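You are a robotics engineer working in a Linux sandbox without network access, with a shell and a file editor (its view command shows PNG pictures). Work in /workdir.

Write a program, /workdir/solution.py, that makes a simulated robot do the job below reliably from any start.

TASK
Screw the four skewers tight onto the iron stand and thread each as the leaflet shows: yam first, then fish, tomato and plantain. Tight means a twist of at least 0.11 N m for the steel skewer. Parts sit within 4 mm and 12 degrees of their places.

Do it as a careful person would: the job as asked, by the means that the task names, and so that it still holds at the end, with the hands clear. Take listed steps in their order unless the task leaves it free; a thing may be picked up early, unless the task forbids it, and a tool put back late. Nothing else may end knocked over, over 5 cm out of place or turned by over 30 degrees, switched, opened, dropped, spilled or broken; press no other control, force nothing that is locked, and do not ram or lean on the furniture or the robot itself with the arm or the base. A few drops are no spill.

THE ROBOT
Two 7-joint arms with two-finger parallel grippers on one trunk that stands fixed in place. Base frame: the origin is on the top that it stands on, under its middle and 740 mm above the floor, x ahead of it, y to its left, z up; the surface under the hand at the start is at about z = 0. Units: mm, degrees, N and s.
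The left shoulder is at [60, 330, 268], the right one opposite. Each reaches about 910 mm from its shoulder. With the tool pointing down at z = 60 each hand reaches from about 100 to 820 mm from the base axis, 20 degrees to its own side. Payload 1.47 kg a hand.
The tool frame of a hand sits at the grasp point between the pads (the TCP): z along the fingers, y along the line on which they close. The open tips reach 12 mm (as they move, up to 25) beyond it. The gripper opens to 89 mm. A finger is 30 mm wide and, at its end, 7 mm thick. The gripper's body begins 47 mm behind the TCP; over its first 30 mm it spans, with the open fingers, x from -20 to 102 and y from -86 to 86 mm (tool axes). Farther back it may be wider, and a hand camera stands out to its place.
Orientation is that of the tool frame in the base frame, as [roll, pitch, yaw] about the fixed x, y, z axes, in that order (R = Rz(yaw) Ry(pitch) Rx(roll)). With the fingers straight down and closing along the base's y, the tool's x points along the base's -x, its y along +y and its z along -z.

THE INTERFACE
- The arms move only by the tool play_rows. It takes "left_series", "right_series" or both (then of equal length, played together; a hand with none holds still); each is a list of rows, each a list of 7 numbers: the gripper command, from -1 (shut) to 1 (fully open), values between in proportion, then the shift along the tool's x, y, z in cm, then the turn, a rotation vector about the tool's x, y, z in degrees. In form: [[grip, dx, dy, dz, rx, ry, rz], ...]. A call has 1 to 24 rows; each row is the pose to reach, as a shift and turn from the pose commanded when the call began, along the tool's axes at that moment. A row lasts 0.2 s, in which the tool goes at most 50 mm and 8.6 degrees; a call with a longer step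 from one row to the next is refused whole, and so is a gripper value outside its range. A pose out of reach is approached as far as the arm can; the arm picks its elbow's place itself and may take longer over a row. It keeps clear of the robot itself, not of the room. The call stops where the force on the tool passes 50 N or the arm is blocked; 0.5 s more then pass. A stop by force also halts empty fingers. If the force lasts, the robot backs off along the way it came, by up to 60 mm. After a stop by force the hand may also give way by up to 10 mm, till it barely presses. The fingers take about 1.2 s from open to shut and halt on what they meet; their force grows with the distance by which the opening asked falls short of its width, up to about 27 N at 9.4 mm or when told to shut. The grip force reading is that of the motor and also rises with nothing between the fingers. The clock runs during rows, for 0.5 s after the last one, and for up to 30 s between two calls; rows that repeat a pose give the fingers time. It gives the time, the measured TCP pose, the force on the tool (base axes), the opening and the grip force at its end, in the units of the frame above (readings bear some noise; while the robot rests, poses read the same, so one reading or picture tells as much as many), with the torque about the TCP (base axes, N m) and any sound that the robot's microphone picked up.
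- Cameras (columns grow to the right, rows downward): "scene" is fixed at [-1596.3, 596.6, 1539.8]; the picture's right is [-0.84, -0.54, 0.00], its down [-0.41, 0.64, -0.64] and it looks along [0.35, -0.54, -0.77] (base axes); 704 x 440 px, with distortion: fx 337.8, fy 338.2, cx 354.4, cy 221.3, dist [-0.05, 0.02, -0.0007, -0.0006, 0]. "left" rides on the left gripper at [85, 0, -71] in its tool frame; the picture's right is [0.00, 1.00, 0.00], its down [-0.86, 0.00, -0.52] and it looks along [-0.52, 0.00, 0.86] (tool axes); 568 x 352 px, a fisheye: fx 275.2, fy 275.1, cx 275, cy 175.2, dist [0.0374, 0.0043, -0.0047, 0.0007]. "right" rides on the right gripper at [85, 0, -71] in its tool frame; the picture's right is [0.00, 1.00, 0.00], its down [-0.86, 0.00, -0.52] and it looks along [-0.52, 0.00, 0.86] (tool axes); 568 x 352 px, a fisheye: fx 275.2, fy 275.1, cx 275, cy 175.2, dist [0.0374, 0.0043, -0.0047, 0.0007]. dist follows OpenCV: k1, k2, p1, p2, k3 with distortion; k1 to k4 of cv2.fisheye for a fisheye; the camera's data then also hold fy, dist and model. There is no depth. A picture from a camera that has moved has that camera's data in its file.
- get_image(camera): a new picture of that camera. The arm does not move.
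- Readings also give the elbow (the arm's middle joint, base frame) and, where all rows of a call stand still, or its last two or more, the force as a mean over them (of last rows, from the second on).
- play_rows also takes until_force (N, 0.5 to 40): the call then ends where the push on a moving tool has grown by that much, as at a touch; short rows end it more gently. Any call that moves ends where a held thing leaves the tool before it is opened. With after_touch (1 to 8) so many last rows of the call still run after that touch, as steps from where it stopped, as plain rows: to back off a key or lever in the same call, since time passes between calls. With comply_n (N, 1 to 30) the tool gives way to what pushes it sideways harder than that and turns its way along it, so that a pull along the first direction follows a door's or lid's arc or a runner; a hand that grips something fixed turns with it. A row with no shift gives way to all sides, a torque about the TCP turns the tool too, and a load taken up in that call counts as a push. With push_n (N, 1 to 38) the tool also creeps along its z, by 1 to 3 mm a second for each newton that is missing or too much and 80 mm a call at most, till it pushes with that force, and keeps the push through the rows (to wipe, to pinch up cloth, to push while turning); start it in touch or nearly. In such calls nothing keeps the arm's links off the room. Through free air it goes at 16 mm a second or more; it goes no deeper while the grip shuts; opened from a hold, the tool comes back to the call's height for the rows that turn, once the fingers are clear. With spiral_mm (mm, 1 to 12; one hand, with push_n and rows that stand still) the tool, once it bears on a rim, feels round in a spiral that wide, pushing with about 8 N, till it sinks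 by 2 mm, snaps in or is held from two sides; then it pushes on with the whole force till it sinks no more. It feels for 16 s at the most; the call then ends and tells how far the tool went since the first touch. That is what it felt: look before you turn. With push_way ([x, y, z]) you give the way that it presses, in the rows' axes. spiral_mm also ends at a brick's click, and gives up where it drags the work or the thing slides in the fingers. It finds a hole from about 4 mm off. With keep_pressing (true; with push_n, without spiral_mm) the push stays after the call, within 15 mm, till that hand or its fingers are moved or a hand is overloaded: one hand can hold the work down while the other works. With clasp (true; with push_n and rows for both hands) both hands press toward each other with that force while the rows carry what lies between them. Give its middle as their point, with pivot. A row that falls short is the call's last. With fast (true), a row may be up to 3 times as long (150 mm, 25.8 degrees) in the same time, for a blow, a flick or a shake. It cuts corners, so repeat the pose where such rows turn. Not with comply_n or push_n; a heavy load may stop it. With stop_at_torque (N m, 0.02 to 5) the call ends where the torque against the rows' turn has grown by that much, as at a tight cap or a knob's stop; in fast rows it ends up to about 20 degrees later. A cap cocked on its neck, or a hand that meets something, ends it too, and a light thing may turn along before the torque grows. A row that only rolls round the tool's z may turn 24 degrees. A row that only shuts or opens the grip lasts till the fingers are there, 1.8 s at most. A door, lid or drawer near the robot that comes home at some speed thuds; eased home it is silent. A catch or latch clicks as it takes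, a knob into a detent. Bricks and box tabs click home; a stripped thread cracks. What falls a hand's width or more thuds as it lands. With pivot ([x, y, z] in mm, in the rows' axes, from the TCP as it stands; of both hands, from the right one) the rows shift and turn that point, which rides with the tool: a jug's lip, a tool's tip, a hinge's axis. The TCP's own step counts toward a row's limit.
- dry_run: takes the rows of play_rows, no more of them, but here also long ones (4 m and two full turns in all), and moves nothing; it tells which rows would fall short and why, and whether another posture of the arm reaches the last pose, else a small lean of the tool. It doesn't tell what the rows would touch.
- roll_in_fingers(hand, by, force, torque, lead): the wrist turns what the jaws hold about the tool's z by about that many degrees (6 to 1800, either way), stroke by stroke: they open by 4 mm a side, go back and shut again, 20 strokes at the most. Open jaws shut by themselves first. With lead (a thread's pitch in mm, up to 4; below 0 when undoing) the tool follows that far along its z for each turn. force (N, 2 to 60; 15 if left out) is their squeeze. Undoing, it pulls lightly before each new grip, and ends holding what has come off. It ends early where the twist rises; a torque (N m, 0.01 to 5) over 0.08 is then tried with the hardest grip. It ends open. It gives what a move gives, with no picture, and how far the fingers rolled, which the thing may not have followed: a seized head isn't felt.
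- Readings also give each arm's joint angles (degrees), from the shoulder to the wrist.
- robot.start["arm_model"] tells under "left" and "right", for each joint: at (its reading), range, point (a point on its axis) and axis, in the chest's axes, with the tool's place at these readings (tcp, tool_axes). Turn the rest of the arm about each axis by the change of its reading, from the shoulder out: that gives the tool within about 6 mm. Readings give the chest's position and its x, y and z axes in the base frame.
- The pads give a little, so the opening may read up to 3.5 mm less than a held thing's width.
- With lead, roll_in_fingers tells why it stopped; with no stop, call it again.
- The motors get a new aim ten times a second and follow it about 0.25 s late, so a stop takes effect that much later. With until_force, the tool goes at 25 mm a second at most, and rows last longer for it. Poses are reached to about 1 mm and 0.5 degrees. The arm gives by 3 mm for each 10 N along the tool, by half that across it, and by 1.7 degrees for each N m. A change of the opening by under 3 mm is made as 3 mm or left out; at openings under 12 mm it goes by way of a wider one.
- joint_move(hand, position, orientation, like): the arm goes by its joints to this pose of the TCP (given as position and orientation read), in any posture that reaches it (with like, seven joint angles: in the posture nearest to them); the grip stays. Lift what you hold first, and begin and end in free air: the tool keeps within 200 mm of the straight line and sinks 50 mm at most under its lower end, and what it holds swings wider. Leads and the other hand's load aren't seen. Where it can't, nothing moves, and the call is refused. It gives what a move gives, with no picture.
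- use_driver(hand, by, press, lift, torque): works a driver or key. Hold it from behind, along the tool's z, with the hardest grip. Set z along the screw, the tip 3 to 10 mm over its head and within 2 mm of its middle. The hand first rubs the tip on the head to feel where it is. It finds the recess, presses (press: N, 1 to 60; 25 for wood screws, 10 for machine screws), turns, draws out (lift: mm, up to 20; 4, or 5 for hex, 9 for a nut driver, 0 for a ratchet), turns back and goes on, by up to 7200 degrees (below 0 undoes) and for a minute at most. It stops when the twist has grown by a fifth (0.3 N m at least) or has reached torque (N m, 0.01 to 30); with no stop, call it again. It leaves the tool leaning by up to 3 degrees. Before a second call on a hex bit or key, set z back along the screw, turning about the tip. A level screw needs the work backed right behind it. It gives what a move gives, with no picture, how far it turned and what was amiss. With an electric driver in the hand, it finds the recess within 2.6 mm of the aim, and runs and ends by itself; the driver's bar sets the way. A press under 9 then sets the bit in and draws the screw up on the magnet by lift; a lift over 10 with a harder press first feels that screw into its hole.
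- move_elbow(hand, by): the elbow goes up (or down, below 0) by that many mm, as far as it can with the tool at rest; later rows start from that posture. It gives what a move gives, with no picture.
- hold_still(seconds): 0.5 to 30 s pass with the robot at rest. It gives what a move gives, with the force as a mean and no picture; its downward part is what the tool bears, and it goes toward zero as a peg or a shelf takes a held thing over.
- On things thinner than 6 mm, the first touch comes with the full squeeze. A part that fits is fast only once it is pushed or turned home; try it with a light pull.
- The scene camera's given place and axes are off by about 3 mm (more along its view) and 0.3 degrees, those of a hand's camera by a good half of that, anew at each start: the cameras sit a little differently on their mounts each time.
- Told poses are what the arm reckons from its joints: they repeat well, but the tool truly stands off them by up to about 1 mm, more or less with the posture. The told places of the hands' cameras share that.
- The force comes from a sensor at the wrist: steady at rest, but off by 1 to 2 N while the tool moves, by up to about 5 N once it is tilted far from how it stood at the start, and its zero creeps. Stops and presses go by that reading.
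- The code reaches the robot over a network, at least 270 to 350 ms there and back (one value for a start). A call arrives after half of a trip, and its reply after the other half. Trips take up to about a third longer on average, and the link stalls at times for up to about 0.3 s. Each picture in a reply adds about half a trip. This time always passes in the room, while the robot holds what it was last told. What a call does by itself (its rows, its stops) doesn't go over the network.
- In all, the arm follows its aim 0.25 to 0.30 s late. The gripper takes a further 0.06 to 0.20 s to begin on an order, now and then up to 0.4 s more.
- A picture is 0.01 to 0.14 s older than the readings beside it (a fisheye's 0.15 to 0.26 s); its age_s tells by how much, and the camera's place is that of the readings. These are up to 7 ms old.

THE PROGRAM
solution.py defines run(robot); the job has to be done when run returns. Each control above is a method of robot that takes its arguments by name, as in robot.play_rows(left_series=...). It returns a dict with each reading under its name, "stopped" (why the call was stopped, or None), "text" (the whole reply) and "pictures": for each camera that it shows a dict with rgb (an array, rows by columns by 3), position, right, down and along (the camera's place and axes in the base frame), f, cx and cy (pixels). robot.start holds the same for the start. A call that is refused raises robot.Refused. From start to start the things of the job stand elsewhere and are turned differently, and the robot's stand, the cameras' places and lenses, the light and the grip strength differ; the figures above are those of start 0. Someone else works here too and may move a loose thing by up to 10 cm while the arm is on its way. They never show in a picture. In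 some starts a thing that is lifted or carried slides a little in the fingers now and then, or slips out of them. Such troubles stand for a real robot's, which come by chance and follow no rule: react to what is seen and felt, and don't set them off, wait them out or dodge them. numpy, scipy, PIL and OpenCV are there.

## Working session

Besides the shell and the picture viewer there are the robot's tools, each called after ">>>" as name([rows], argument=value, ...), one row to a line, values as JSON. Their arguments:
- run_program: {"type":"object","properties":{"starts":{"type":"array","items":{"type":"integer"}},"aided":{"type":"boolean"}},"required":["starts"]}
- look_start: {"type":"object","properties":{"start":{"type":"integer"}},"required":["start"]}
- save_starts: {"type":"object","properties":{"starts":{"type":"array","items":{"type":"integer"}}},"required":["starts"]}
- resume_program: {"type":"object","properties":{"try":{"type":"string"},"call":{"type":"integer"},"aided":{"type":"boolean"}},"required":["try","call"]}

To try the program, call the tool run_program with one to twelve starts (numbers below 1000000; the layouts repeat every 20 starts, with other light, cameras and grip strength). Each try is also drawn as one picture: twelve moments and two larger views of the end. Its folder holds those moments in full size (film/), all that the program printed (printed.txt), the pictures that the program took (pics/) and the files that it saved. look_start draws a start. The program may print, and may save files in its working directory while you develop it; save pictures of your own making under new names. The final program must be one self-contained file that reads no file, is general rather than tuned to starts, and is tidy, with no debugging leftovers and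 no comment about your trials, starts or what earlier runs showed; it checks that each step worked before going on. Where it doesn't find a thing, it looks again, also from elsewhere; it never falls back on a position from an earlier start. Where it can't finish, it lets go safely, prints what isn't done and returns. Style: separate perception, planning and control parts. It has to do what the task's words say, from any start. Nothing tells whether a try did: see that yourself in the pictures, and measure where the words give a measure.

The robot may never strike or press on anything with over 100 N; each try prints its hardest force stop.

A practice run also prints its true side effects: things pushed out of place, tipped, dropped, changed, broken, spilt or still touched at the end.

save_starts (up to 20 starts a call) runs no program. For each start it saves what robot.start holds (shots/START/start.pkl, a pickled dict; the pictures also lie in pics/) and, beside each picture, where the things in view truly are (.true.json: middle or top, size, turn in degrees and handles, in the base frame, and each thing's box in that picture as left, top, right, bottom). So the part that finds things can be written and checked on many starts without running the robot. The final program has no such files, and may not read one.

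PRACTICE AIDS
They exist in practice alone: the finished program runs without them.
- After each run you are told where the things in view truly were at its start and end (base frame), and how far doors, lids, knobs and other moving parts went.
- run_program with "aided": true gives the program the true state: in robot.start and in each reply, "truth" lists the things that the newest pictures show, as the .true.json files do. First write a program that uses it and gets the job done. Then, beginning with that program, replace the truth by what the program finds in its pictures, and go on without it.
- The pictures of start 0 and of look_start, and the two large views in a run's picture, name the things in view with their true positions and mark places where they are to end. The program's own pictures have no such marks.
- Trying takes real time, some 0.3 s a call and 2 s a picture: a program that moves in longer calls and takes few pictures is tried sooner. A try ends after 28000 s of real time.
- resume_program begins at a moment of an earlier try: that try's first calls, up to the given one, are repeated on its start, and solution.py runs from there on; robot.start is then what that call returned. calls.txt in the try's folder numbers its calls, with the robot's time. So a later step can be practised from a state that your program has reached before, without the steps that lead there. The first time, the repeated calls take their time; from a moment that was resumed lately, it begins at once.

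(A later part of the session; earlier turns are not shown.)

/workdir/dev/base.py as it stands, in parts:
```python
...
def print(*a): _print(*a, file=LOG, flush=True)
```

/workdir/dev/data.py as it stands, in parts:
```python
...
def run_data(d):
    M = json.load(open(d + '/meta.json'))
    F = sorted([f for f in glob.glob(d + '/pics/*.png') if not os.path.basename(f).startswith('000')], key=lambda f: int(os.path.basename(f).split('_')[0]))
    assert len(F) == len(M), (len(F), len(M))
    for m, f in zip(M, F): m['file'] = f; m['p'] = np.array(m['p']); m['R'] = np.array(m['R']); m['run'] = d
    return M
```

```bash
cd /workdir; ls; ls dev runs; cat dev/base.py; cat dev/cam.py; cat dev/data.py; cat dev/mont.py
```

```text
dev
pics
runs
shots
solution.py
start0
dev:
aided1.py
aided2.py
aided3.py
base.py
cam.py
data.py
explore1.py
explore2.py
explore3.py
explore4.py
explore5.py
explore6.py
explore7.py
explore8.py
explore9.py
mont.py
t1.py
t2.py

runs:
002_start1
003_start0
004_start0
005_start0
006_start0
007_start0
008_start0
009_start0
010_start0
011_start0
012_start0
013_start109
013_start111
014_start200
014_start201
014_start202
014_start203
014_start204
014_start205
014_start206
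014_start207
014_start208
014_start210
014_start212
014_start213
015_start300
015_start305
015_start307
015_start309
015_start312
015_start313
015_start314
015_start315
015_start316
015_start317
import numpy as np, cv2, pickle, json
from scipy.spatial.transform import Rotation as Rot

def rpy(o): return Rot.from_euler('xyz', o, degrees=True).as_matrix()
def rz(a): return Rot.from_euler('z', a, degrees=True).as_matrix()
def ry(a): return Rot.from_euler('y', a, degrees=True).as_matrix()
def rx(a): return Rot.from_euler('x', a, degrees=True).as_matrix()
DOWN = np.diag([-1.0, 1.0, -1.0])

class Arm:
    def __init__(s, robot, side):
        s.robot, s.side = robot, side
        s.take(robot.start); s.p, s.R = s.mp.copy(), s.mR.copy(); s.grip = s.gap/89*2-1 if s.gap < 88 else 1.0
    def take(s, r):
        s.last = r
        s.mp = np.array(r[s.side+'_position'], float); s.mR = rpy(r[s.side+'_orientation'])
        s.gap = r[s.side+'_finger_gap']; s.F = np.array(r[s.side+'_force']); s.M = np.array(r[s.side+'_moment'])
    def row(s, p, R, g):
        return [float(g)] + list(map(float, s.R.T @ (p - s.p) / 10)) + list(map(float, Rot.from_matrix(s.R.T @ R).as_rotvec(degrees=True)))
    def go(s, p=None, R=None, grip=None, step=40, astep=8, hold=0, **kw):
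        p = s.p.copy() if p is None else np.array(p, float); R = s.R.copy() if R is None else R
        if grip is not None: s.grip = grip
        rv = Rot.from_matrix(s.R.T @ R).as_rotvec(degrees=True)
        n = max(1, int(np.ceil(max(np.linalg.norm(p - s.p) / step, np.linalg.norm(rv) / astep))))
        poses = [(s.p + (p - s.p) * (i + 1) / n, s.R @ Rot.from_rotvec(rv * (i + 1) / n, degrees=True).as_matrix()) for i in range(n)]
        poses += [poses[-1]] * hold
        while poses:
            part, poses = poses[:24], poses[24:]
            r = s.robot.play_rows(**{s.side + '_series': [s.row(a, b, s.grip) for a, b in part]}, **kw)
            s.take(r)
            if r['stopped']:
                s.p, s.R = s.mp.copy(), s.mR.copy()
                print('STOPPED', r['stopped']); return r
            s.p, s.R = part[-1]
        return r
    def sync(s): s.p, s.R = s.mp.copy(), s.mR.copy()
    def say(s, tag=''):
        print(tag, s.side, 't', s.last['t'], 'cmd', s.p.round(1), 'meas', s.mp, s.last[s.side+'_orientation'], 'F', s.F, 'M', s.M, 'gap', s.gap, s.last[s.side+'_finger_force'], 'q', s.last[s.side+'_joint angles'])

def G(mm): return mm/89*2-1
LOG = open('log.txt', 'w')
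_print = print
def print(*a): _print(*a, file=LOG, flush=True)
import numpy as np, cv2, json
class Cam:
    def __init__(s, d, rgb=None):
        s.c=np.array(d['position'],float); A=np.array([d['right'],d['down'],d['along']],float)
        u,_,vt=np.linalg.svd(A); s.A=u@vt
        s.f=np.array([d['f'],d['fy']]); s.o=np.array([d['cx'],d['cy']]); s.k=np.array(d['dist'],float); s.rgb=rgb if rgb is not None else d.get('rgb')
    def dis(s,t):
        t2=t*t; k=s.k; return t*(1+t2*(k[0]+t2*(k[1]+t2*(k[2]+t2*k[3]))))
    def proj(s,P):
        q=(np.asarray(P,float)-s.c)@s.A.T; r=np.hypot(q[...,0],q[...,1])+1e-12
        return q[...,:2]*(s.dis(np.arctan2(r,q[...,2]))/r)[...,None]*s.f+s.o
    def ray(s,uv):
        m=(np.asarray(uv,float)-s.o)/s.f; rd=np.hypot(m[...,0],m[...,1])+1e-12; t=rd.copy()
        for _ in range(12): t=t-(s.dis(t)-rd)/1.05
        return np.concatenate([m*(np.sin(t)/rd)[...,None],np.cos(t)[...,None]],-1)@s.A
    def onz(s,uv,z):
        d=s.ray(uv); return s.c+d*((z-s.c[2])/d[...,2])[...,None]
    def ortho(s,x0,x1,y0,y1,z,res):
        X,Y=np.meshgrid(np.arange(x0,x1,res),np.arange(y0,y1,res),indexing='ij')
        uv=s.proj(np.stack([X,Y,np.full_like(X,z)],-1)).astype(np.float32)
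        return cv2.remap(s.rgb,uv[...,0],uv[...,1],cv2.INTER_CUBIC)
    def plane(s,o,a,b,ra,rb,res):
        I,J=np.meshgrid(np.arange(*ra,res),np.arange(*rb,res),indexing='ij')
        uv=s.proj(np.array(o,float)+I[...,None]*np.array(a,float)+J[...,None]*np.array(b,float)).astype(np.float32)
        return cv2.remap(s.rgb,uv[...,0],uv[...,1],cv2.INTER_CUBIC)
def load(p):
    p=p[:-4] if p.endswith('.png') else p
    return Cam(json.load(open(p+'.json')), cv2.imread(p+'.png')[:,:,::-1].copy())
def tri(obs):
    A=np.zeros((3,3)); b=np.zeros(3)
    for c,uv in obs:
        d=c.ray(uv); M=np.eye(3)-np.outer(d,d); A+=M; b+=M@c.c
    P=np.linalg.solve(A,b); return P,[ (c.proj(P)-uv).round(1) for c,uv in obs]
def grid(im,res,a0,b0,step=10):
    im=im.copy()
    for i in range(im.shape[0]):
        v=a0+i*res
        if abs(v/step-round(v/step))*step<res/2+1e-9: im[i,:12]=(0,255,0); im[i,::8]=(0,255,0); cv2.putText(im,str(int(round(v))),(12,i+4),0,0.4,(0,255,0),1)
    for j in range(im.shape[1]):
        v=b0+j*res
        if abs(v/step-round(v/step))*step<res/2+1e-9: im[:12,j]=(0,255,0); im[::8,j]=(0,255,0); cv2.putText(im,str(int(round(v))),(j-10,24),0,0.4,(0,255,0),1)
    return im
import json, glob, os, numpy as np, cv2
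from cam import *
def run_data(d):
    M = json.load(open(d + '/meta.json'))
    F = sorted([f for f in glob.glob(d + '/pics/*.png') if not os.path.basename(f).startswith('000')], key=lambda f: int(os.path.basename(f).split('_')[0]))
    assert len(F) == len(M), (len(F), len(M))
    for m, f in zip(M, F): m['file'] = f; m['p'] = np.array(m['p']); m['R'] = np.array(m['R']); m['run'] = d
    return M
import sys, cv2, numpy as np, os
def mont(files, out, cols=2, scale=1.0, crop=None, rot=False):
    ims=[]
    for f in files:
        im=cv2.imread(f) if isinstance(f,str) else f
        if crop: im=im[crop[1]:crop[3],crop[0]:crop[2]]
        if rot: im=im[::-1,::-1].copy()
        im=cv2.resize(im,None,fx=scale,fy=scale,interpolation=cv2.INTER_CUBIC if scale>1 else cv2.INTER_AREA)
        if isinstance(f,str): cv2.putText(im,os.path.basename(f)[:-4],(4,14),0,0.5,(0,255,0),1)
        ims.append(im)
    while len(ims)%cols: ims.append(np.zeros_like(ims[0]))
    cv2.imwrite(out,np.vstack([np.hstack(ims[i:i+cols]) for i in range(0,len(ims),cols)]))
if __name__=='__main__':
    import argparse
    a=argparse.ArgumentParser(); a.add_argument('out'); a.add_argument('files',nargs='+'); a.add_argument('-c',type=int,default=2); a.add_argument('-s',type=float,default=1); a.add_argument('--crop'); a.add_argument('-r',action='store_true')
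    a=a.parse_args(); mont(a.files,a.out,a.c,a.s,[int(x) for x in a.crop.split(',')] if a.crop else None,a.r)
```

```bash
cd /workdir; cat dev/aided3.py
```

```text
META = []
def run(robot):
    try: job(robot)
    finally: json.dump(META, open('meta.json', 'w'))

def job(robot):
    L, R = Arm(robot, 'left'), Arm(robot, 'right')
    S = {'truth': robot.start['truth']}
    def things(n): return [t for t in S['truth'] if n in t['name']]
    def extra(r): return [l[:100] for l in r['text'].split('\n') if not l.startswith(('left', 'right', 'chest', 't:', 'stops so'))]
    def shot(a, tag, **kw):
        r = robot.get_image(camera=a.side); S['truth'] = r['truth']
        META.append(dict(tag=tag, side=a.side, p=a.mp.tolist(), R=a.mR.tolist(), gap=a.gap, q=a.last[a.side + '_joint angles'], truth=[{k: t[k] for k in ('name', 'centre', 'yaw', 'tilt')} for t in r['truth']], **kw))
    def go(a, *x, **k):
        r = a.go(*x, **k); e = extra(r); S['truth'] = r['truth']
        if e and not r['stopped']: print('   EXTRA', e)
        d = np.linalg.norm(a.p - a.mp); ang = Rot.from_matrix(a.R.T @ a.mR).magnitude() * 57.3
        if d > 4 or ang > 3: a.say('SHORT %.1f %.1f' % (d, ang)); a.sync()
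        return r
    def settle(a, p, off=np.zeros(3), tol=0.6):
        for i in range(3):
            e = p - (a.mp + a.mR @ off); 
            if np.hypot(*e[:2]) < tol: break
            go(a, a.p + e * [0.8, 0.8, 0])
        return (a.mp + a.mR @ off - p).round(1)
    def stand():
        if things('stand'): S['stand'] = things('stand')[0]
        t = S['stand']; y = (t['yaw'] + 45) % 90 - 45
        c = np.array(t['centre'][:2] + [0])
        return c, y, [c + rz(y + a) @ [55, 0, 0] for a in (225, 315, 135, 45)]
    def turn(by, g, shift=np.zeros(3)):
        n = int(np.ceil(abs(by) / 23))
        rows = [[g, 0, 0, 0, 0, 0, 0]] + [L.row(L.p + shift * (i + 1) / n, L.R, g)[:4] + [0, 0, by * (i + 1) / n] for i in range(n)]
        r = robot.play_rows(left_series=rows); L.take(r); L.grip = g; S['truth'] = r['truth']
        L.p, L.R = L.p + shift, L.R @ rz(by)
        if r['stopped']: print('TURN STOP', r['stopped'])
    def sk(A): return [(t['centre'][2], int((t['yaw'] - S['stand']['yaw'] + 180) % 360 - 180)) for t in things('steel') if np.hypot(*(t['centre'] - A)[:2]) < 9]
    PL, PR = [300, 300, 240], [330, -500, 260]
    c = stand()[0]; print('stand', stand()[:2])
    yams = np.array(sorted([t['centre'] for t in things('yam')], key=lambda p: p[1]))
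    u = (yams[-1] - yams[0]); u /= np.linalg.norm(u); v = np.array([u[1], -u[0], 0]); m = yams.mean(0) * [1, 1, 0]
    pegs = [m + v * 128 + u * k for k in (-87, -29, 29, 87)]
    go(L, [265, 190, 240], DOWN); shot(L, 'survey', pegs=np.array(pegs).tolist())
    go(R, [265, -420, 240], DOWN); shot(R, 'survey')
    go(R, [265, -260, 240], DOWN); shot(R, 'survey')
    go(R, c + [0, 0, 130], DOWN); shot(R, 'cal')
    go(R, c + [0, 0, 130], rz(-90) @ DOWN); shot(R, 'cal')
    go(R, c + [0, 0, 130], rz(-175) @ DOWN); shot(R, 'cal')
    go(R, c + [0, 0, 220], rz(-90) @ DOWN); shot(R, 'cal')
    go(R, [330, -600, 260]); shot(R, 'away'); go(R, PR)
    go(L, [265, 20, 240], DOWN); shot(L, 'survey', pegs=np.array(pegs).tolist())
    go(L, c + [0, 0, 220], rz(90) @ DOWN); shot(L, 'cal')
    go(L, c + [0, 0, 130], rz(175) @ DOWN); shot(L, 'cal')
    go(L, c + [0, 0, 130], rz(90) @ DOWN); shot(L, 'cal')
    go(L, c + [0, 0, 130], DOWN); shot(L, 'cal')
    go(L, c + [0, 0, 190], rz(45) @ DOWN)
    for i, P in enumerate(pegs):
        Y = rz(90) @ DOWN
        go(L, P + [0, 0, 175], Y, grip=G(28)); shot(L, 'skewer_hover', at=P.tolist())
        near = [t for t in things('steel') if np.hypot(*(t['centre'] - P)[:2]) < 45]
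        if near:
            Q = np.array(near[0]['centre'][:2] + [0])
            if np.linalg.norm(Q - P) > 3: print('MOVED skewer', P, near)
            P = Q
        r = go(L, P + [0, 0, 95], step=15); e = settle(L, P + [0, 0, 95], tol=0.8)
        go(L, grip=-1); shot(L, 'skewer_gripped', at=P.tolist()); print('skewer', i, 'gap', L.gap, 'F', L.F, L.last['left_finger_force'], 't', L.last['t'])
        if L.gap < 3: print('NO SKEWER'); go(L, P + [0, 0, 175], grip=G(30)); return
        off = L.mR.T @ (P + [0, 0, 4] - L.mp); off[1] = 0
        go(L, P + [0, 0, 175])
        A = stand()[2][i]
        go(L, A + [0, 0, 175]); go(L, A + [0, 0, 140]); shot(L, 'skewer_over', at=A.tolist(), off=off.tolist())
        if L.gap < 3: print('LOST SKEWER'); shot(L, 'lost'); print(things('steel')); return
        for t in things('steel'):
            if t['centre'][2] > 85:
                rel = L.mR.T @ (t['centre'] - L.mp); print('  rel', rel.round(1), t['tilt']); off[2] = rel[2] + 62
        A = stand()[2][i]
        ok = False
        for dx, dy in [(0, 0), (1.2, 0), (-1.2, 0), (0, 1.2), (0, -1.2), (2.4, 0), (-2.4, 0), (0, 2.4), (0, -2.4)]:
            T = A + [dx, dy, 32]
            go(L, T - Y @ off, Y, step=15); e = settle(L, T, off)
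            F0 = L.F
            go(L, L.p - [0, 0, 17], step=2, until_force=2.5); print('  try', dx, dy, e, 'foot', (L.mp + L.mR @ off - A).round(1), 'dF', (L.F - F0).round(1), sk(A))
            if (L.mp + L.mR @ off)[2] < 23: ok = True; break
            go(L, L.p + [0, 0, 5])
        if not ok: print('NO INSERT'); return
        X = (L.mp + L.mR @ off) * [1, 1, 0]
        go(L, grip=G(16)); go(L, (A + X) / 2 + [0, 0, 109], Y); F0 = L.F; turn(-150, G(16)); out = []
        for k in range(6):
            go(L, grip=-1); Fa = L.F - F0
            turn(260, -1); Fb = L.F - F0; out.append((Fa[:2].round(1).tolist(), Fb.round(1).tolist(), sk(A)))
            turn(-260 if k < 5 else -110, G(16), (Fa + Fb) * [0.15, 0.15, 0] - [0, 0, 0.5])
        print('  strokes', out, (L.p - A).round(1))
        go(L, A + [0, 0, 185], grip=G(36))
        C = np.array([-15, 0, 25.])
        def pose(phi, z):
            Ro = rz(phi) @ ry(45) @ DOWN
            return A + [0, 0, z] - Ro @ C, Ro
        c, sy, A = stand(); A = A[i]
        phi = min(90, 95 + sy)
        go(L, *pose(phi, 165)); shot(L, 'tilt_high', at=A.tolist()); go(L, *pose(phi, 45), step=25); out = []
        for rep, steps in enumerate(((20,), (4, 8, 12))):
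            go(L, *pose(phi, 18.5), step=8); e = settle(L, A + [0, 0, 18.5], C, 0.8); d = L.p - pose(phi, 18.5)[0]
            F0, M0 = L.F, L.M
            def tq(tag): out.append('%s:%.2f%s' % (tag, (L.M - M0)[2] + np.cross((L.mp - A) / 1000, L.F - F0)[2], [s[1] for s in sk(A)]))
            go(L, grip=-1); tq('shut')
            for ph in steps:
                p, Ro = pose(phi - ph, 18.5); go(L, p + d, Ro, astep=2.5); tq(ph)
            go(L, grip=G(36)); tq('open')
        print('  tight', ' '.join(out))
        go(L, L.p + [0, 0, 150]); go(L, A + [0, 0, 200], Y)
    shot(L, 'mounted')
    for name, a, w, yaw0, zr in (('yam', L, 31, 90, 100), ('fish', R, 29, -90, 100), ('tomato', R, 29, -90, 104), ('plantain', L, 33, 90, 128)):
        base = np.array([60, 330 if a is L else -330, 0]); spot = None
        if name != 'tomato': go(a, [265, 100 if a is L else -370, 240], DOWN if name == 'plantain' else rz(yaw0) @ DOWN); shot(a, 'resurvey')
        def grip():
            g = w - 3
            for k in range(3):
                go(a, grip=G(g)); f = a.last[a.side + '_finger_force']; print('  grip', g, a.gap, f)
                if f > 2.5: break
                go(a, grip=G(w + 3)); g -= 1
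        i = 0
        for attempt in range(9):
            if i == 4: break
            c = stand()[0]
            cand = [t for t in things(name) if t['centre'][2] < 22 and t['tilt'] < 10 and np.linalg.norm(np.subtract(t['centre'][:2], c[:2])) > 95]
            if not cand: print('none left', name); break
            t = max(cand, key=lambda t: np.hypot(*(t['centre'] - base)[:2]))
            for look in range(3):
                P = np.array(t['centre'][:2] + [0]); dyaw = (t['yaw'] + 45) % 90 - 45 if name in ('yam', 'fish') else 0
                Y = rz(yaw0 + dyaw) @ DOWN; r0 = np.linalg.norm(P - base); H = base + (P - base) * max(1, 225 / r0) if r0 < 185 else P
                if look == 0: go(a, H + [0, 0, 190], Y, grip=G(w + 14))
                go(a, H + [0, 0, 85], Y); shot(a, 'hover', name=name, at=P.tolist())
                t = min(things(name), key=lambda t: np.linalg.norm(np.subtract(t['centre'], P + [0, 0, 15])))
                if np.linalg.norm(np.subtract(t['centre'][:2], P[:2])) < 2.5: break
                print('MOVED', name, P, t['centre'])
            P = np.array(t['centre'][:2] + [0])
            if r0 < 185:
                tilt = np.degrees(np.arcsin((235 - r0) / 247)); Y = rz(2 * yaw0 + dyaw) @ ry(-tilt) @ DOWN
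                z = 7 + 9 * np.cos(np.radians(tilt)) + 15 * np.sin(np.radians(tilt)); o = Y @ [0, 0, 16]
                if name == 'fish': w = 32
                go(a, P + [0, 0, 75] - o, Y, grip=G(w + 14)); a.say('  lean above'); go(a, P + [0, 0, z] - o, step=8, until_force=4); a.say('  lean low'); grip()
                go(a, P + [0, 0, z + 40] - o); go(a, spot + [0, 0, z + 40] - o); go(a, spot + [0, 0, z] - o, step=8, until_force=3); go(a, grip=G(w + 14)); go(a, spot + [0, 0, 110] - o)
                if name == 'fish': w = 29
                print('RELOCATED', name, P, spot, [(t['centre'], t['yaw'], t['tilt']) for t in things(name) if t['centre'][2] < 22]); continue
            if r0 > 230: spot = P
            r = go(a, P + [0, 0, 31], step=8, until_force=4)
            if r['stopped']: a.say('hit')
            if r0 < 205: a.say('  near %.0f' % r0)
            print(name, i, a.last['t']); grip(); shot(a, 'gripped', name=name, at=P.tolist())
            t = min(things(name), key=lambda t: np.linalg.norm(t['centre'] - a.mp)); rel0 = a.mR.T @ (t['centre'] - a.mp)
            go(a, P + [0, 0, 192])
            c, sy, studs = stand(); A = studs[i]; Y = rz(yaw0 + sy) @ DOWN
            go(a, A + [0, 0, 192], Y); shot(a, 'held', name=name, at=A.tolist())
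            t = min(things(name), key=lambda t: np.linalg.norm(t['centre'] - a.mp)); rel = a.mR.T @ (t['centre'] - a.mp)
            if np.abs(rel - rel0).max() > 1.8 or t['tilt'] > 2: print('SLID', name, (rel - rel0).round(1), t['tilt'], a.last[a.side + '_finger_force'])
            if np.linalg.norm(rel) > 45: print('LOST', name, [(t['centre'], t['yaw'], t['tilt']) for t in things(name)]); go(a, [265, 100 if a is L else -370, 240], DOWN); shot(a, 'lost'); continue
            off = rel0 * [1, 0, 0] + [0, 0, rel[2] + 11]
            A = stand()[2][i]
            go(a, A + [0, 0, 148] - Y @ off); e = settle(a, A + [0, 0, 148], off, 0.9); F0 = a.F
            r = go(a, a.p - [0, 0, 20], step=3, until_force=2.5); s1 = r['stopped']; F1 = a.F - F0
            r = go(a, [a.p[0], a.p[1], zr], step=10, until_force=4); print('  placed', e, 'dF', F1.round(1), (a.F - F0).round(1), bool(s1), bool(r['stopped']))
            if i == 1: shot(a, 'on', name=name, at=A.tolist())
            go(a, grip=G(w + 9), hold=1); go(a, A + [0, 0, 185]); shot(a, 'after', name=name, at=A.tolist())
            i += 1
        if name == 'yam': go(L, PL)
        if name == 'tomato': go(R, PR)
    go(L, [275, 100, 240], DOWN); shot(L, 'end'); print('t', L.last['t'])
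```

```bash
cd /workdir; cut -c1-260 runs/015_start314/log.txt | grep -v 'head pan' | grep -v strokes | head -90; ls runs/015_start314 runs/015_start314/film
```

```text
stand (array([ 361., -190.,    0.]), -4.0)
skewer 0 gap 4.8 F [ 0.3 -0.1  0.7] 21.7 t 55.2
STOPPED stopped in row 7 (left hand): the force on the tool changed by as much as was asked; the commanded pose now lies on the row's line, as far along as the tool got
  try 0 0 [ 0.4  0.5 -0.1] foot [ 0.1 -0.1 25.1] dF [ 0.  -0.2  0. ] []
STOPPED stopped in row 5 (left hand): the force on the tool changed by as much as was asked; the commanded pose now lies on the row's line, as far along as the tool got
  try 1.2 0 [ 1.2 -0.2 -0.1] foot [ 2.1 -0.4 26. ] dF [ 0.1 -0.3  1.4] []
STOPPED stopped in row 6 (left hand): the force on the tool changed by as much as was asked; the commanded pose now lies on the row's line, as far along as the tool got
  try -1.2 0 [ 0.1 -0.4 -0.2] foot [-0.7 -0.8 24.3] dF [ 0.1 -0.5  0.2] []
STOPPED stopped in row 6 (left hand): the force on the tool changed by as much as was asked; the commanded pose now lies on the row's line, as far along as the tool got
  try 0 1.2 [-0.2 -0.4  0.5] foot [-0.4  0.4 24.7] dF [-0.3 -0.2  0.2] []
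STOPPED stopped in row 6 (left hand): the force on the tool changed by as much as was asked; the commanded pose now lies on the row's line, as far along as the tool got
  try 0 -1.2 [-0.  -0.3  0.4] foot [-0.5 -0.8 24.3] dF [-0.7 -0.1  0.4] []
STOPPED stopped in row 6 (left hand): the force on the tool changed by as much as was asked; the commanded pose now lies on the row's line, as far along as the tool got
  try 2.4 0 [0.2 0.2 0.9] foot [ 2.8  0.  26. ] dF [ 0.  -0.3  0.8] []
STOPPED stopped in row 9 (left hand): the force on the tool changed by as much as was asked; the commanded pose now lies on the row's line, as far along as the tool got
  try -2.4 0 [-0.2 -0.4 -0.4] foot [-1.8 -0.6 19. ] dF [0.4 0.3 0.7] []
  tight shut:0.01[] 20:0.05[] open:0.04[] shut:0.05[] 4:0.22[] 8:0.24[] 12:0.22[] open:0.06[]
skewer 1 gap 4.8 F [-0.2 -0.1  0.1] 22.1 t 208.6
STOPPED stopped in row 7 (left hand): the force on the tool changed by as much as was asked; the commanded pose now lies on the row's line, as far along as the tool got
  try 0 0 [-0.1  0.5  0.9] foot [-0.8  0.3 24.8] dF [-0.2  0.2  1. ] []
STOPPED stopped in row 5 (left hand): the force on the tool changed by as much as was asked; the commanded pose now lies on the row's line, as far along as the tool got
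  try 1.2 0 [-0.1 -0.3 -1.4] foot [ 1.  -0.7 26.3] dF [0.1 0.  1.2] []
STOPPED stopped in row 9 (left hand): the force on the tool changed by as much as was asked; the commanded pose now lies on the row's line, as far along as the tool got
  try -1.2 0 [-0.4  0.4  0.1] foot [-1.8 -0.2 19.4] dF [ 0.1 -0.3  1.3] []
  tight shut:0.02[30] 20:0.04[17] open:-0.02[17] shut:0.06[17] 4:0.21[15] 8:0.22[14] 12:0.16[14] open:0.04[14]
skewer 2 gap 4.8 F [-0.4  0.1  0.4] 21.6 t 330.8
STOPPED stopped in row 6 (left hand): the force on the tool changed by as much as was asked; the commanded pose now lies on the row's line, as far along as the tool got
  try 0 0 [0.1 0.3 0.4] foot [ 0.1  0.4 25.2] dF [ 0.  -0.4 -0.2] []
STOPPED stopped in row 5 (left hand): the force on the tool changed by as much as was asked; the commanded pose now lies on the row's line, as far along as the tool got
  try 1.2 0 [-0.2 -0.2  0. ] foot [ 1.5 -0.5 25.8] dF [-0.4 -0.1  1.5] []
STOPPED stopped in row 8 (left hand): the force on the tool changed by as much as was asked; the commanded pose now lies on the row's line, as far along as the tool got
  try -1.2 0 [ 0.1  0.2 -0.7] foot [-0.8  0.5 19.2] dF [-0.2  0.1  1. ] []
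  tight shut:-0.01[32] 20:0.10[19] open:-0.02[19] shut:-0.03[19] 4:0.14[16] 8:0.16[14] 12:0.02[14] open:-0.03[14]
skewer 3 gap 4.8 F [-0.5  0.1  0.5] 21.2 t 444.5
STOPPED stopped in row 6 (left hand): the force on the tool changed by as much as was asked; the commanded pose now lies on the row's line, as far along as the tool got
  try 0 0 [ 0.2 -0.4  0.2] foot [-0.2 -0.2 24.5] dF [0.4 0.4 0.6] []
STOPPED stopped in row 7 (left hand): the force on the tool changed by as much as was asked; the commanded pose now lies on the row's line, as far along as the tool got
  try 1.2 0 [-0.1 -0.2  0.6] foot [ 0.   0.  24.8] dF [-0.5  0.2  0.3] []
STOPPED stopped in row 9 (left hand): the force on the tool changed by as much as was asked; the commanded pose now lies on the row's line, as far along as the tool got
  try -1.2 0 [-0.3 -0.4  0.6] foot [-0.8 -0.  19.3] dF [ 0.2 -0.2  0.4] []
  tight shut:-0.02[31] 20:0.07[17] open:0.00[17] shut:-0.06[17] 4:0.14[15] 8:0.13[14] 12:0.05[14] open:-0.05[14]
yam 0 570.8
  grip 28 29.9 4.0
STOPPED stopped in row 7 (left hand): the force on the tool changed by as much as was asked; the commanded pose now lies on the row's line, as far along as the tool got
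STOPPED stopped in row 2 (left hand): the force on the tool changed by as much as was asked; the commanded pose now lies on the row's line, as far along as the tool got
  placed [0.6 0.4 0.8] dF [-2.5 -0.4 -0.8] [-3.2  0.7  0.4] True True
   EXTRA ['heard: thud']
yam 1 594.8
  grip 28 29.9 4.1
STOPPED stopped in row 7 (left hand): the force on the tool changed by as much as was asked; the commanded pose now lies on the row's line, as far along as the tool got
STOPPED stopped in row 1 (left hand): the force on the tool changed by as much as was asked; the commanded pose now lies on the row's line, as far along as the tool got
  placed [0.6 0.  0.2] dF [-2.2 -0.3 -1.4] [-2.6 -0.3 -0.1] True True
   EXTRA ['heard: thud']
yam 2 623.4
  grip 28 29.9 4.6
  placed [-0.   0.1 -0.6] dF [ 0.2  0.  -0.2] [ 0.4 -0.5 -0.3] False False
none left yam
fish 0 654.8
  grip 26 28.1 5.2
  placed [-0.4 -0.1  0.8] dF [0. 0. 0.] [-0.3 -0.2  0.2] False False
fish 1 679.1
  grip 26 28.4 4.4
  placed [0.1 0.1 0.9] dF [-0.3  0.   0.2] [-0.4 -0.1  0.3] False False
fish 2 705.4
  grip 26 28.4 4.6
  placed [0.5 0.1 0.4] dF [0.2 0.4 0.4] [0.2 0.  0.1] False False
  near 190 right t 731.8 cmd [ 247. -363.   31.] meas [ 246.8 -362.6   31.8] [180.0, 0.0, 85.8] F [-0.1  0.2  0.4] M [-0.03 -0.02  0.01] gap 42.8 0.1 q [32.1, -57.0, -70.6, 179.4, -70.3, 57.2, -54.3]
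fish 3 731.8
  grip 26 28.1 5.8
  placed [-0.3  0.4  0.8] dF [0.1 0.  0.2] [-0.2  0.1  0.4] False False
tomato 0 758.7
  grip 26 28.1 4.6
  placed [0.4 0.3 0.6] dF [0. 0. 0.] [ 0.3  0.  -0.1] False False
tomato 1 783.1
  grip 26 28.1 5.2
  placed [-0.2 -0.7  0.5] dF [ 0.  -0.1 -0.2] [ 0.2  0.3 -0.5] False False
tomato 2 811.3
  grip 26 28.1 4.9
  placed [ 0.5 -0.1  0.8] dF [ 0.  -0.3 -0.1] [-0.4  0.2  0. ] False False
tomato 3 838.3
  grip 26 28.1 4.7
  placed [ 0.2 -0.2  0.9] dF [ 0.3  0.  -0.2] [-0.1 -0.1 -0.1] False False
plantain 0 871.1
  grip 30 32.0 4.3
  placed [ 0.1 -0.  -0.7] dF [-1.1 -0.2  0. ] [-2.8  0.6  1.6] False False
plantain 1 896.5
  grip 30 32.0 4.2
  placed [ 0.2  0.9 -0.9] dF [-1.1 -0.4  0.3] [-2.  -1.   0.1] False False
MOVED plantain [325. -24.   0.] [313.0, 150.0, 14.0]
plantain 2 924.3
runs/015_start314:
calls.txt
film
film.png
log.txt
meta.json
pics
printed.txt
solution.py

runs/015_start314/film:
00_0s.png
01_42s.png
02_77s.png
03_116s.png
04_175s.png
05_246s.png
06_305s.png
07_428s.png
08_590s.png
09_732s.png
10_856s.png
11_971s.png
```

```bash
cd /workdir/dev; python3 -c "
from data import *
M=run_data('../runs/015_start309')
for m in M:
    if m['side']=='left': print(m['tag'],m.get('name',''),m['p'].round(0),np.round(m['q']).astype(int))
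"; grep -h tight ../runs/015*/log.txt | cut -c1-200
```

```text
survey  [264. 190. 240.] [ -99   59  146  151  -29   84 -115]
survey  [265.  20. 240.] [ -80   25  141  134  -17   67 -109]
cal  [249. -93. 219.] [-78   1 144 119   0  62 -24]
cal  [248. -93. 129.] [-80  -8 145 127   6  47  57]
cal  [248. -93. 130.] [-84  -7 149 127   5  47 -28]
cal  [248. -93. 129.] [ -83   -7  148  127    5   47 -118]
skewer_hover  [337.  78. 174.] [-96  19 140 141 -15  54 -36]
skewer_gripped  [336.  78.  94.] [-91   7 132 147  -9  38 -41]
skewer_over  [ 214. -136.  139.] [-75 -12 146 120   9  50 -24]
tilt_high  [ 214. -129.  194.] [-45  22 112 155   1  -7 -31]
skewer_hover  [337. 137. 175.] [-79  46 121 145 -41  69 -21]
skewer_gripped  [337. 137.  95.] [-72  39 106 151 -49  54 -18]
skewer_over  [ 290. -126.  140.] [  5  29  65 114 -31  58  -5]
tilt_high  [ 291. -119.  194.] [-41  30  94 147 -22   0 -24]
skewer_hover  [336. 195. 176.] [-91  53 124 149 -43  73 -27]
skewer_gripped  [337. 194.  96.] [-87  46 110 155 -53  58 -24]
skewer_over  [205. -58. 141.] [-46   8 116 136 -10  48 -13]
tilt_high  [205. -52. 193.] [-70  35 117 164 -52   0   5]
skewer_hover  [337. 252. 175.] [-94  68 122 151 -52  85 -28]
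skewer_gripped  [337. 252.  95.] [-94  66 108 157 -64  74 -26]
skewer_over  [283. -49. 140.] [-26  29  90 129 -36  56  -4]
tilt_high  [282. -42. 194.] [-62  47 102 156 -56  11  -5]
mounted  [283. -49. 200.] [-33  30 101 124 -32  66  -5]
resurvey  [265. 101. 240.] [-68  55 132 142 -38  83  -5]
hover yam [208.  80.  86.] [-60  42 114 160 -50  53   6]
gripped yam [208.  79.  32.] [-49  31  97 161 -56  38   9]
held yam [ 214. -135.  192.] [  4  18  74 115 -20  61   3]
after yam [ 215. -135.  185.] [  4  19  73 116 -21  60   4]
hover yam [208. 137.  85.] [-76  54 119 168 -54  61   2]
gripped yam [208. 138.  31.] [-64  61  97 168 -76  63  12]
held yam [ 292. -125.  192.] [ -5  41  84 108 -43  73  10]
on yam [ 292. -124.  100.] [ -1  46  74 114 -51  62  14]
after yam [ 291. -125.  185.] [ -5  41  84 109 -44  72  10]
hover yam [208. 196.  86.] [-120   50  153  179  -26   52  -30]
gripped yam [208. 196.  61.] [-125   42  159  181  -21   41  -35]
held yam [205. -59. 191.] [-77   9 148 132  -6  56  -9]
lost  [265. 100. 240.] [ -78   47  137  143  -30   78 -103]
hover yam [208. 195.  85.] [-119   50  153  179  -26   52  -30]
gripped yam [208. 195.  61.] [-125   42  159  181  -21   41  -34]
held yam [204. -58. 191.] [-78   9 149 132  -6  56  -9]
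lost  [265. 100. 240.] [ -78   47  138  143  -30   77 -103]
hover yam [208. 196.  85.] [-120   50  154  179  -26   52  -30]
gripped yam [208. 195.  64.] [-124   44  158  181  -22   42  -34]
held yam [205. -58. 192.] [-79   9 149 132  -5  57  -9]
lost  [265. 101. 240.] [ -77   48  137  143  -31   78 -102]
hover yam [208. 195.  86.] [-119   51  153  179  -26   52  -30]
gripped yam [208. 195.  61.] [-125   42  159  181  -21   41  -35]
held yam [205. -58. 192.] [-80   9 150 132  -6  56  -9]
lost  [265. 101. 240.] [ -78   47  138  143  -30   77 -103]
hover yam [208. 195.  85.] [-120   50  154  179  -26   52  -30]
gripped yam [208. 195.  69.] [-124   45  158  181  -23   45  -33]
held yam [204. -58. 191.] [-79   9 150 132  -5  57  -9]
lost  [265. 100. 239.] [ -76   48  136  143  -32   78 -101]
hover yam [207. 195.  84.] [-120   50  153  179  -26   52  -30]
gripped yam [207. 195.  69.] [-123   45  157  180  -23   45  -33]
held yam [204. -58. 192.] [-77  10 148 132  -6  56  -8]
lost  [266. 100. 240.] [ -76   49  136  143  -32   78 -101]
hover yam [208. 196.  84.] [-120   50  153  179  -26   52  -30]
gripped yam [208. 196.  64.] [-124   44  158  181  -22   43  -34]
held yam [206. -58. 192.] [-76   9 147 132  -6  56  -9]
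lost  [266. 100. 240.] [ -77   48  137  143  -31   78 -102]
resurvey  [265. 100. 240.] [ -77   47  137  143  -31   78 -102]
hover plantain [273. 138.  85.] [-101   26  139  163  -26   40  -28]
gripped plantain [272. 137.  31.] [-94  12 131 165 -22  24 -32]
held plantain [ 214. -136.  192.] [-78  -7 149 116   5  59 -15]
after plantain [ 215. -135.  185.] [-78  -8 148 116   5  57 -15]
hover plantain [272. 195.  85.] [-106   40  131  168  -40   49  -29]
gripped plantain [272. 195.  31.] [-87  39 103 168 -63  44 -15]
held plantain [ 292. -126.  192.] [-60 -20 118 110  20  62 -34]
on plantain [ 292. -126.  128.] [-64 -26 122 115  27  54 -39]
after plantain [ 292. -126.  185.] [-61 -20 118 111  20  61 -35]
hover plantain [271. 253.  85.] [-96  94 108 168 -73  97 -17]
gripped plantain [272. 253.  85.] [-96  94 108 168 -73  97 -17]
held plantain [205. -58. 192.] [-24  42 106 129 -43  72  20]
lost  [265. 100. 241.] [-45  79 128 138 -53 105 -78]
hover plantain [272. 253.  85.] [-95  95 108 168 -73  98 -17]
gripped plantain [272. 253.  83.] [-95  95 108 168 -74  98 -17]
held plantain [205. -58. 192.] [-23  44 106 128 -44  73  22]
lost  [265. 100. 240.] [-44  80 128 138 -54 106 -77]
hover plantain [271. 253.  85.] [-95  96 108 168 -74 100 -16]
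gripped plantain [272. 253.  85.] [-95  96 108 168 -74 100 -16]
held plantain [204. -58. 191.] [-22  46 106 128 -46  74  23]
lost  [265. 100. 240.] [-44  81 128 138 -54 106 -77]
hover plantain [272. 252.  85.] [-95  93 108 168 -72  97 -17]
gripped plantain [272. 254.  84.] [-96  94 108 168 -73  97 -17]
held plantain [205. -58. 191.] [-24  43 106 129 -43  72  20]
lost  [266. 101. 240.] [-45  79 128 139 -54 104 -78]
hover plantain [272. 254.  85.] [-95  95 108 168 -73  99 -17]
gripped plantain [272. 254.  85.] [-95  95 108 168 -74  99 -17]
held plantain [206. -59. 191.] [-23  44 105 128 -44  73  21]
lost  [266. 100. 240.] [-44  80 128 139 -54 106 -77]
hover plantain [272. 252.  85.] [-94  96 108 168 -74  99 -16]
gripped plantain [272. 252.  83.] [-95  96 107 168 -74  99 -16]
held plantain [206. -58. 191.] [-22  46 106 128 -46  75  23]
lost  [266. 101. 239.] [-44  81 128 138 -54 106 -77]
hover plantain [271. 254.  85.] [-96  91 109 168 -72  95 -18]
gripped plantain [272. 254.  85.] [-96  91 109 168 -72  95 -18]
held plantain [205. -58. 192.] [-25  40 106 129 -41  70  19]
lost  [266.  99. 240.] [-46  78 128 139 -53 104 -79]
end  [276.  99. 240.] [-46  78 127 138 -54 104 -80]
  tight shut:-0.02[] 20:0.09[] open:-0.01[] shut:0.01[] 4:0.17[] 8:0.19[] 12:0.13[] open:0.01[]
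  tight shut:-0.01[] 20:0.09[] open:0.02[] shut:0.05[] 4:0.16[] 8:0.18[] 12:0.14[] open:0.04[]
  tight shut:-0.02[] 20:0.05[] open:-0.01[] shut:0.02[] 4:0.18[] 8:0.18[] 12:0.21[] open:0.04[]
  tight shut:-0.05[] 20:-0.01[] open:-0.03[] shut:0.03[] 4:0.06[] 8:0.12[] 12:0.07[] open:0.01[]
  tight shut:-0.01[] 20:0.09[] open:-0.03[] shut:0.04[] 4:0.14[] 8:0.06[] 12:0.04[] open:0.00[]
  tight shut:-0.02[] 20:0.15[] open:-0.02[] shut:0.06[] 4:0.10[] 8:0.02[] 12:0.11[] open:0.00[]
  tight shut:-0.06[] 20:0.14[] open:-0.03[] shut:-0.01[] 4:0.11[] 8:0.07[] 12:0.07[] open:-0.01[]
  tight shut:0.01[] 20:0.14[] open:0.00[] shut:0.04[] 4:0.18[] 8:0.10[] 12:0.08[] open:0.02[]
  tight shut:-0.00[] 20:0.12[] open:-0.00[] shut:-0.00[] 4:0.20[] 8:0.19[] 12:0.23[] open:0.02[]
  tight shut:-0.02[] 20:0.11[] open:0.02[] shut:-0.02[] 4:0.18[] 8:0.19[] 12:0.21[] open:0.01[]
  tight shut:-0.05[] 20:0.10[] open:0.01[] shut:-0.03[] 4:0.17[] 8:0.15[] 12:0.21[] open:-0.02[]
  tight shut:-0.03[] 20:0.10[] open:-0.01[] shut:-0.00[] 4:0.16[] 8:0.14[] 12:0.19[] open:-0.00[]
  tight shut:-0.00[] 20:0.10[] open:0.02[] shut:-0.02[] 4:0.19[] 8:0.17[] 12:0.19[] open:-0.01[]
  tight shut:-0.02[] 20:0.12[] open:0.01[] shut:-0.01[] 4:0.18[] 8:0.16[] 12:0.23[] open:0.00[]
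  tight shut:0.00[] 20:0.10[] open:0.02[] shut:0.01[] 4:0.19[] 8:0.12[] 12:0.22[] open:0.00[]
  tight shut:-0.01[] 20:0.12[] open:-0.01[] shut:-0.04[] 4:0.15[] 8:0.08[] 12:0.17[] open:-0.05[]
  tight shut:0.01[] 20:0.05[] open:0.04[] shut:0.05[] 4:0.22[] 8:0.24[] 12:0.22[] open:0.06[]
  tight shut:0.02[30] 20:0.04[17] open:-0.02[17] shut:0.06[17] 4:0.21[15] 8:0.22[14] 12:0.16[14] open:0.04[14]
  tight shut:-0.01[32] 20:0.10[19] open:-0.02[19] shut:-0.03[19] 4:0.14[16] 8:0.16[14] 12:0.02[14] open:-0.03[14]
  tight shut:-0.02[31] 20:0.07[17] open:0.00[17] shut:-0.06[17] 4:0.14[15] 8:0.13[14] 12:0.05[14] open:-0.05[14]
  tight shut:0.04[] 20:0.12[] open:0.06[] shut:0.10[] 4:0.24[] 8:0.21[] 12:0.20[] open:0.09[]
  tight shut:-0.01[] 20:0.12[] open:0.05[] shut:0.00[] 4:0.17[] 8:0.17[] 12:0.12[] open:0.04[]
  tight shut:-0.01[] 20:0.10[] open:0.04[] shut:0.02[] 4:0.17[] 8:0.14[] 12:0.14[] open:0.03[]
  tight shut:-0.04[] 20:0.08[] open:0.03[] shut:-0.01[] 4:0.07[] 8:0.17[] 12:0.10[] open:0.02[]
  tight shut:-0.05[] 20:0.07[] open:-0.05[] shut:-0.08[] 4:0.05[] 8:0.05[] 12:-0.02[] open:-0.07[]
  tight shut:-0.03[] 20:0.05[] open:-0.03[] shut:-0.01[] 4:0.12[] 8:0.08[] 12:0.05[] open:-0.06[]
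  tight shut:0.00[] 20:0.19[] open:0.07[] shut:-0.00[] 4:0.13[] 8:0.16[] 12:0.16[] open:0.02[]
  tight shut:-0.04[15] 20:0.14[6] open:0.03[6] shut:0.04[6] 4:0.15[3] 8:0.21[-1] 12:0.20[-4] open:0.00[-3]
```

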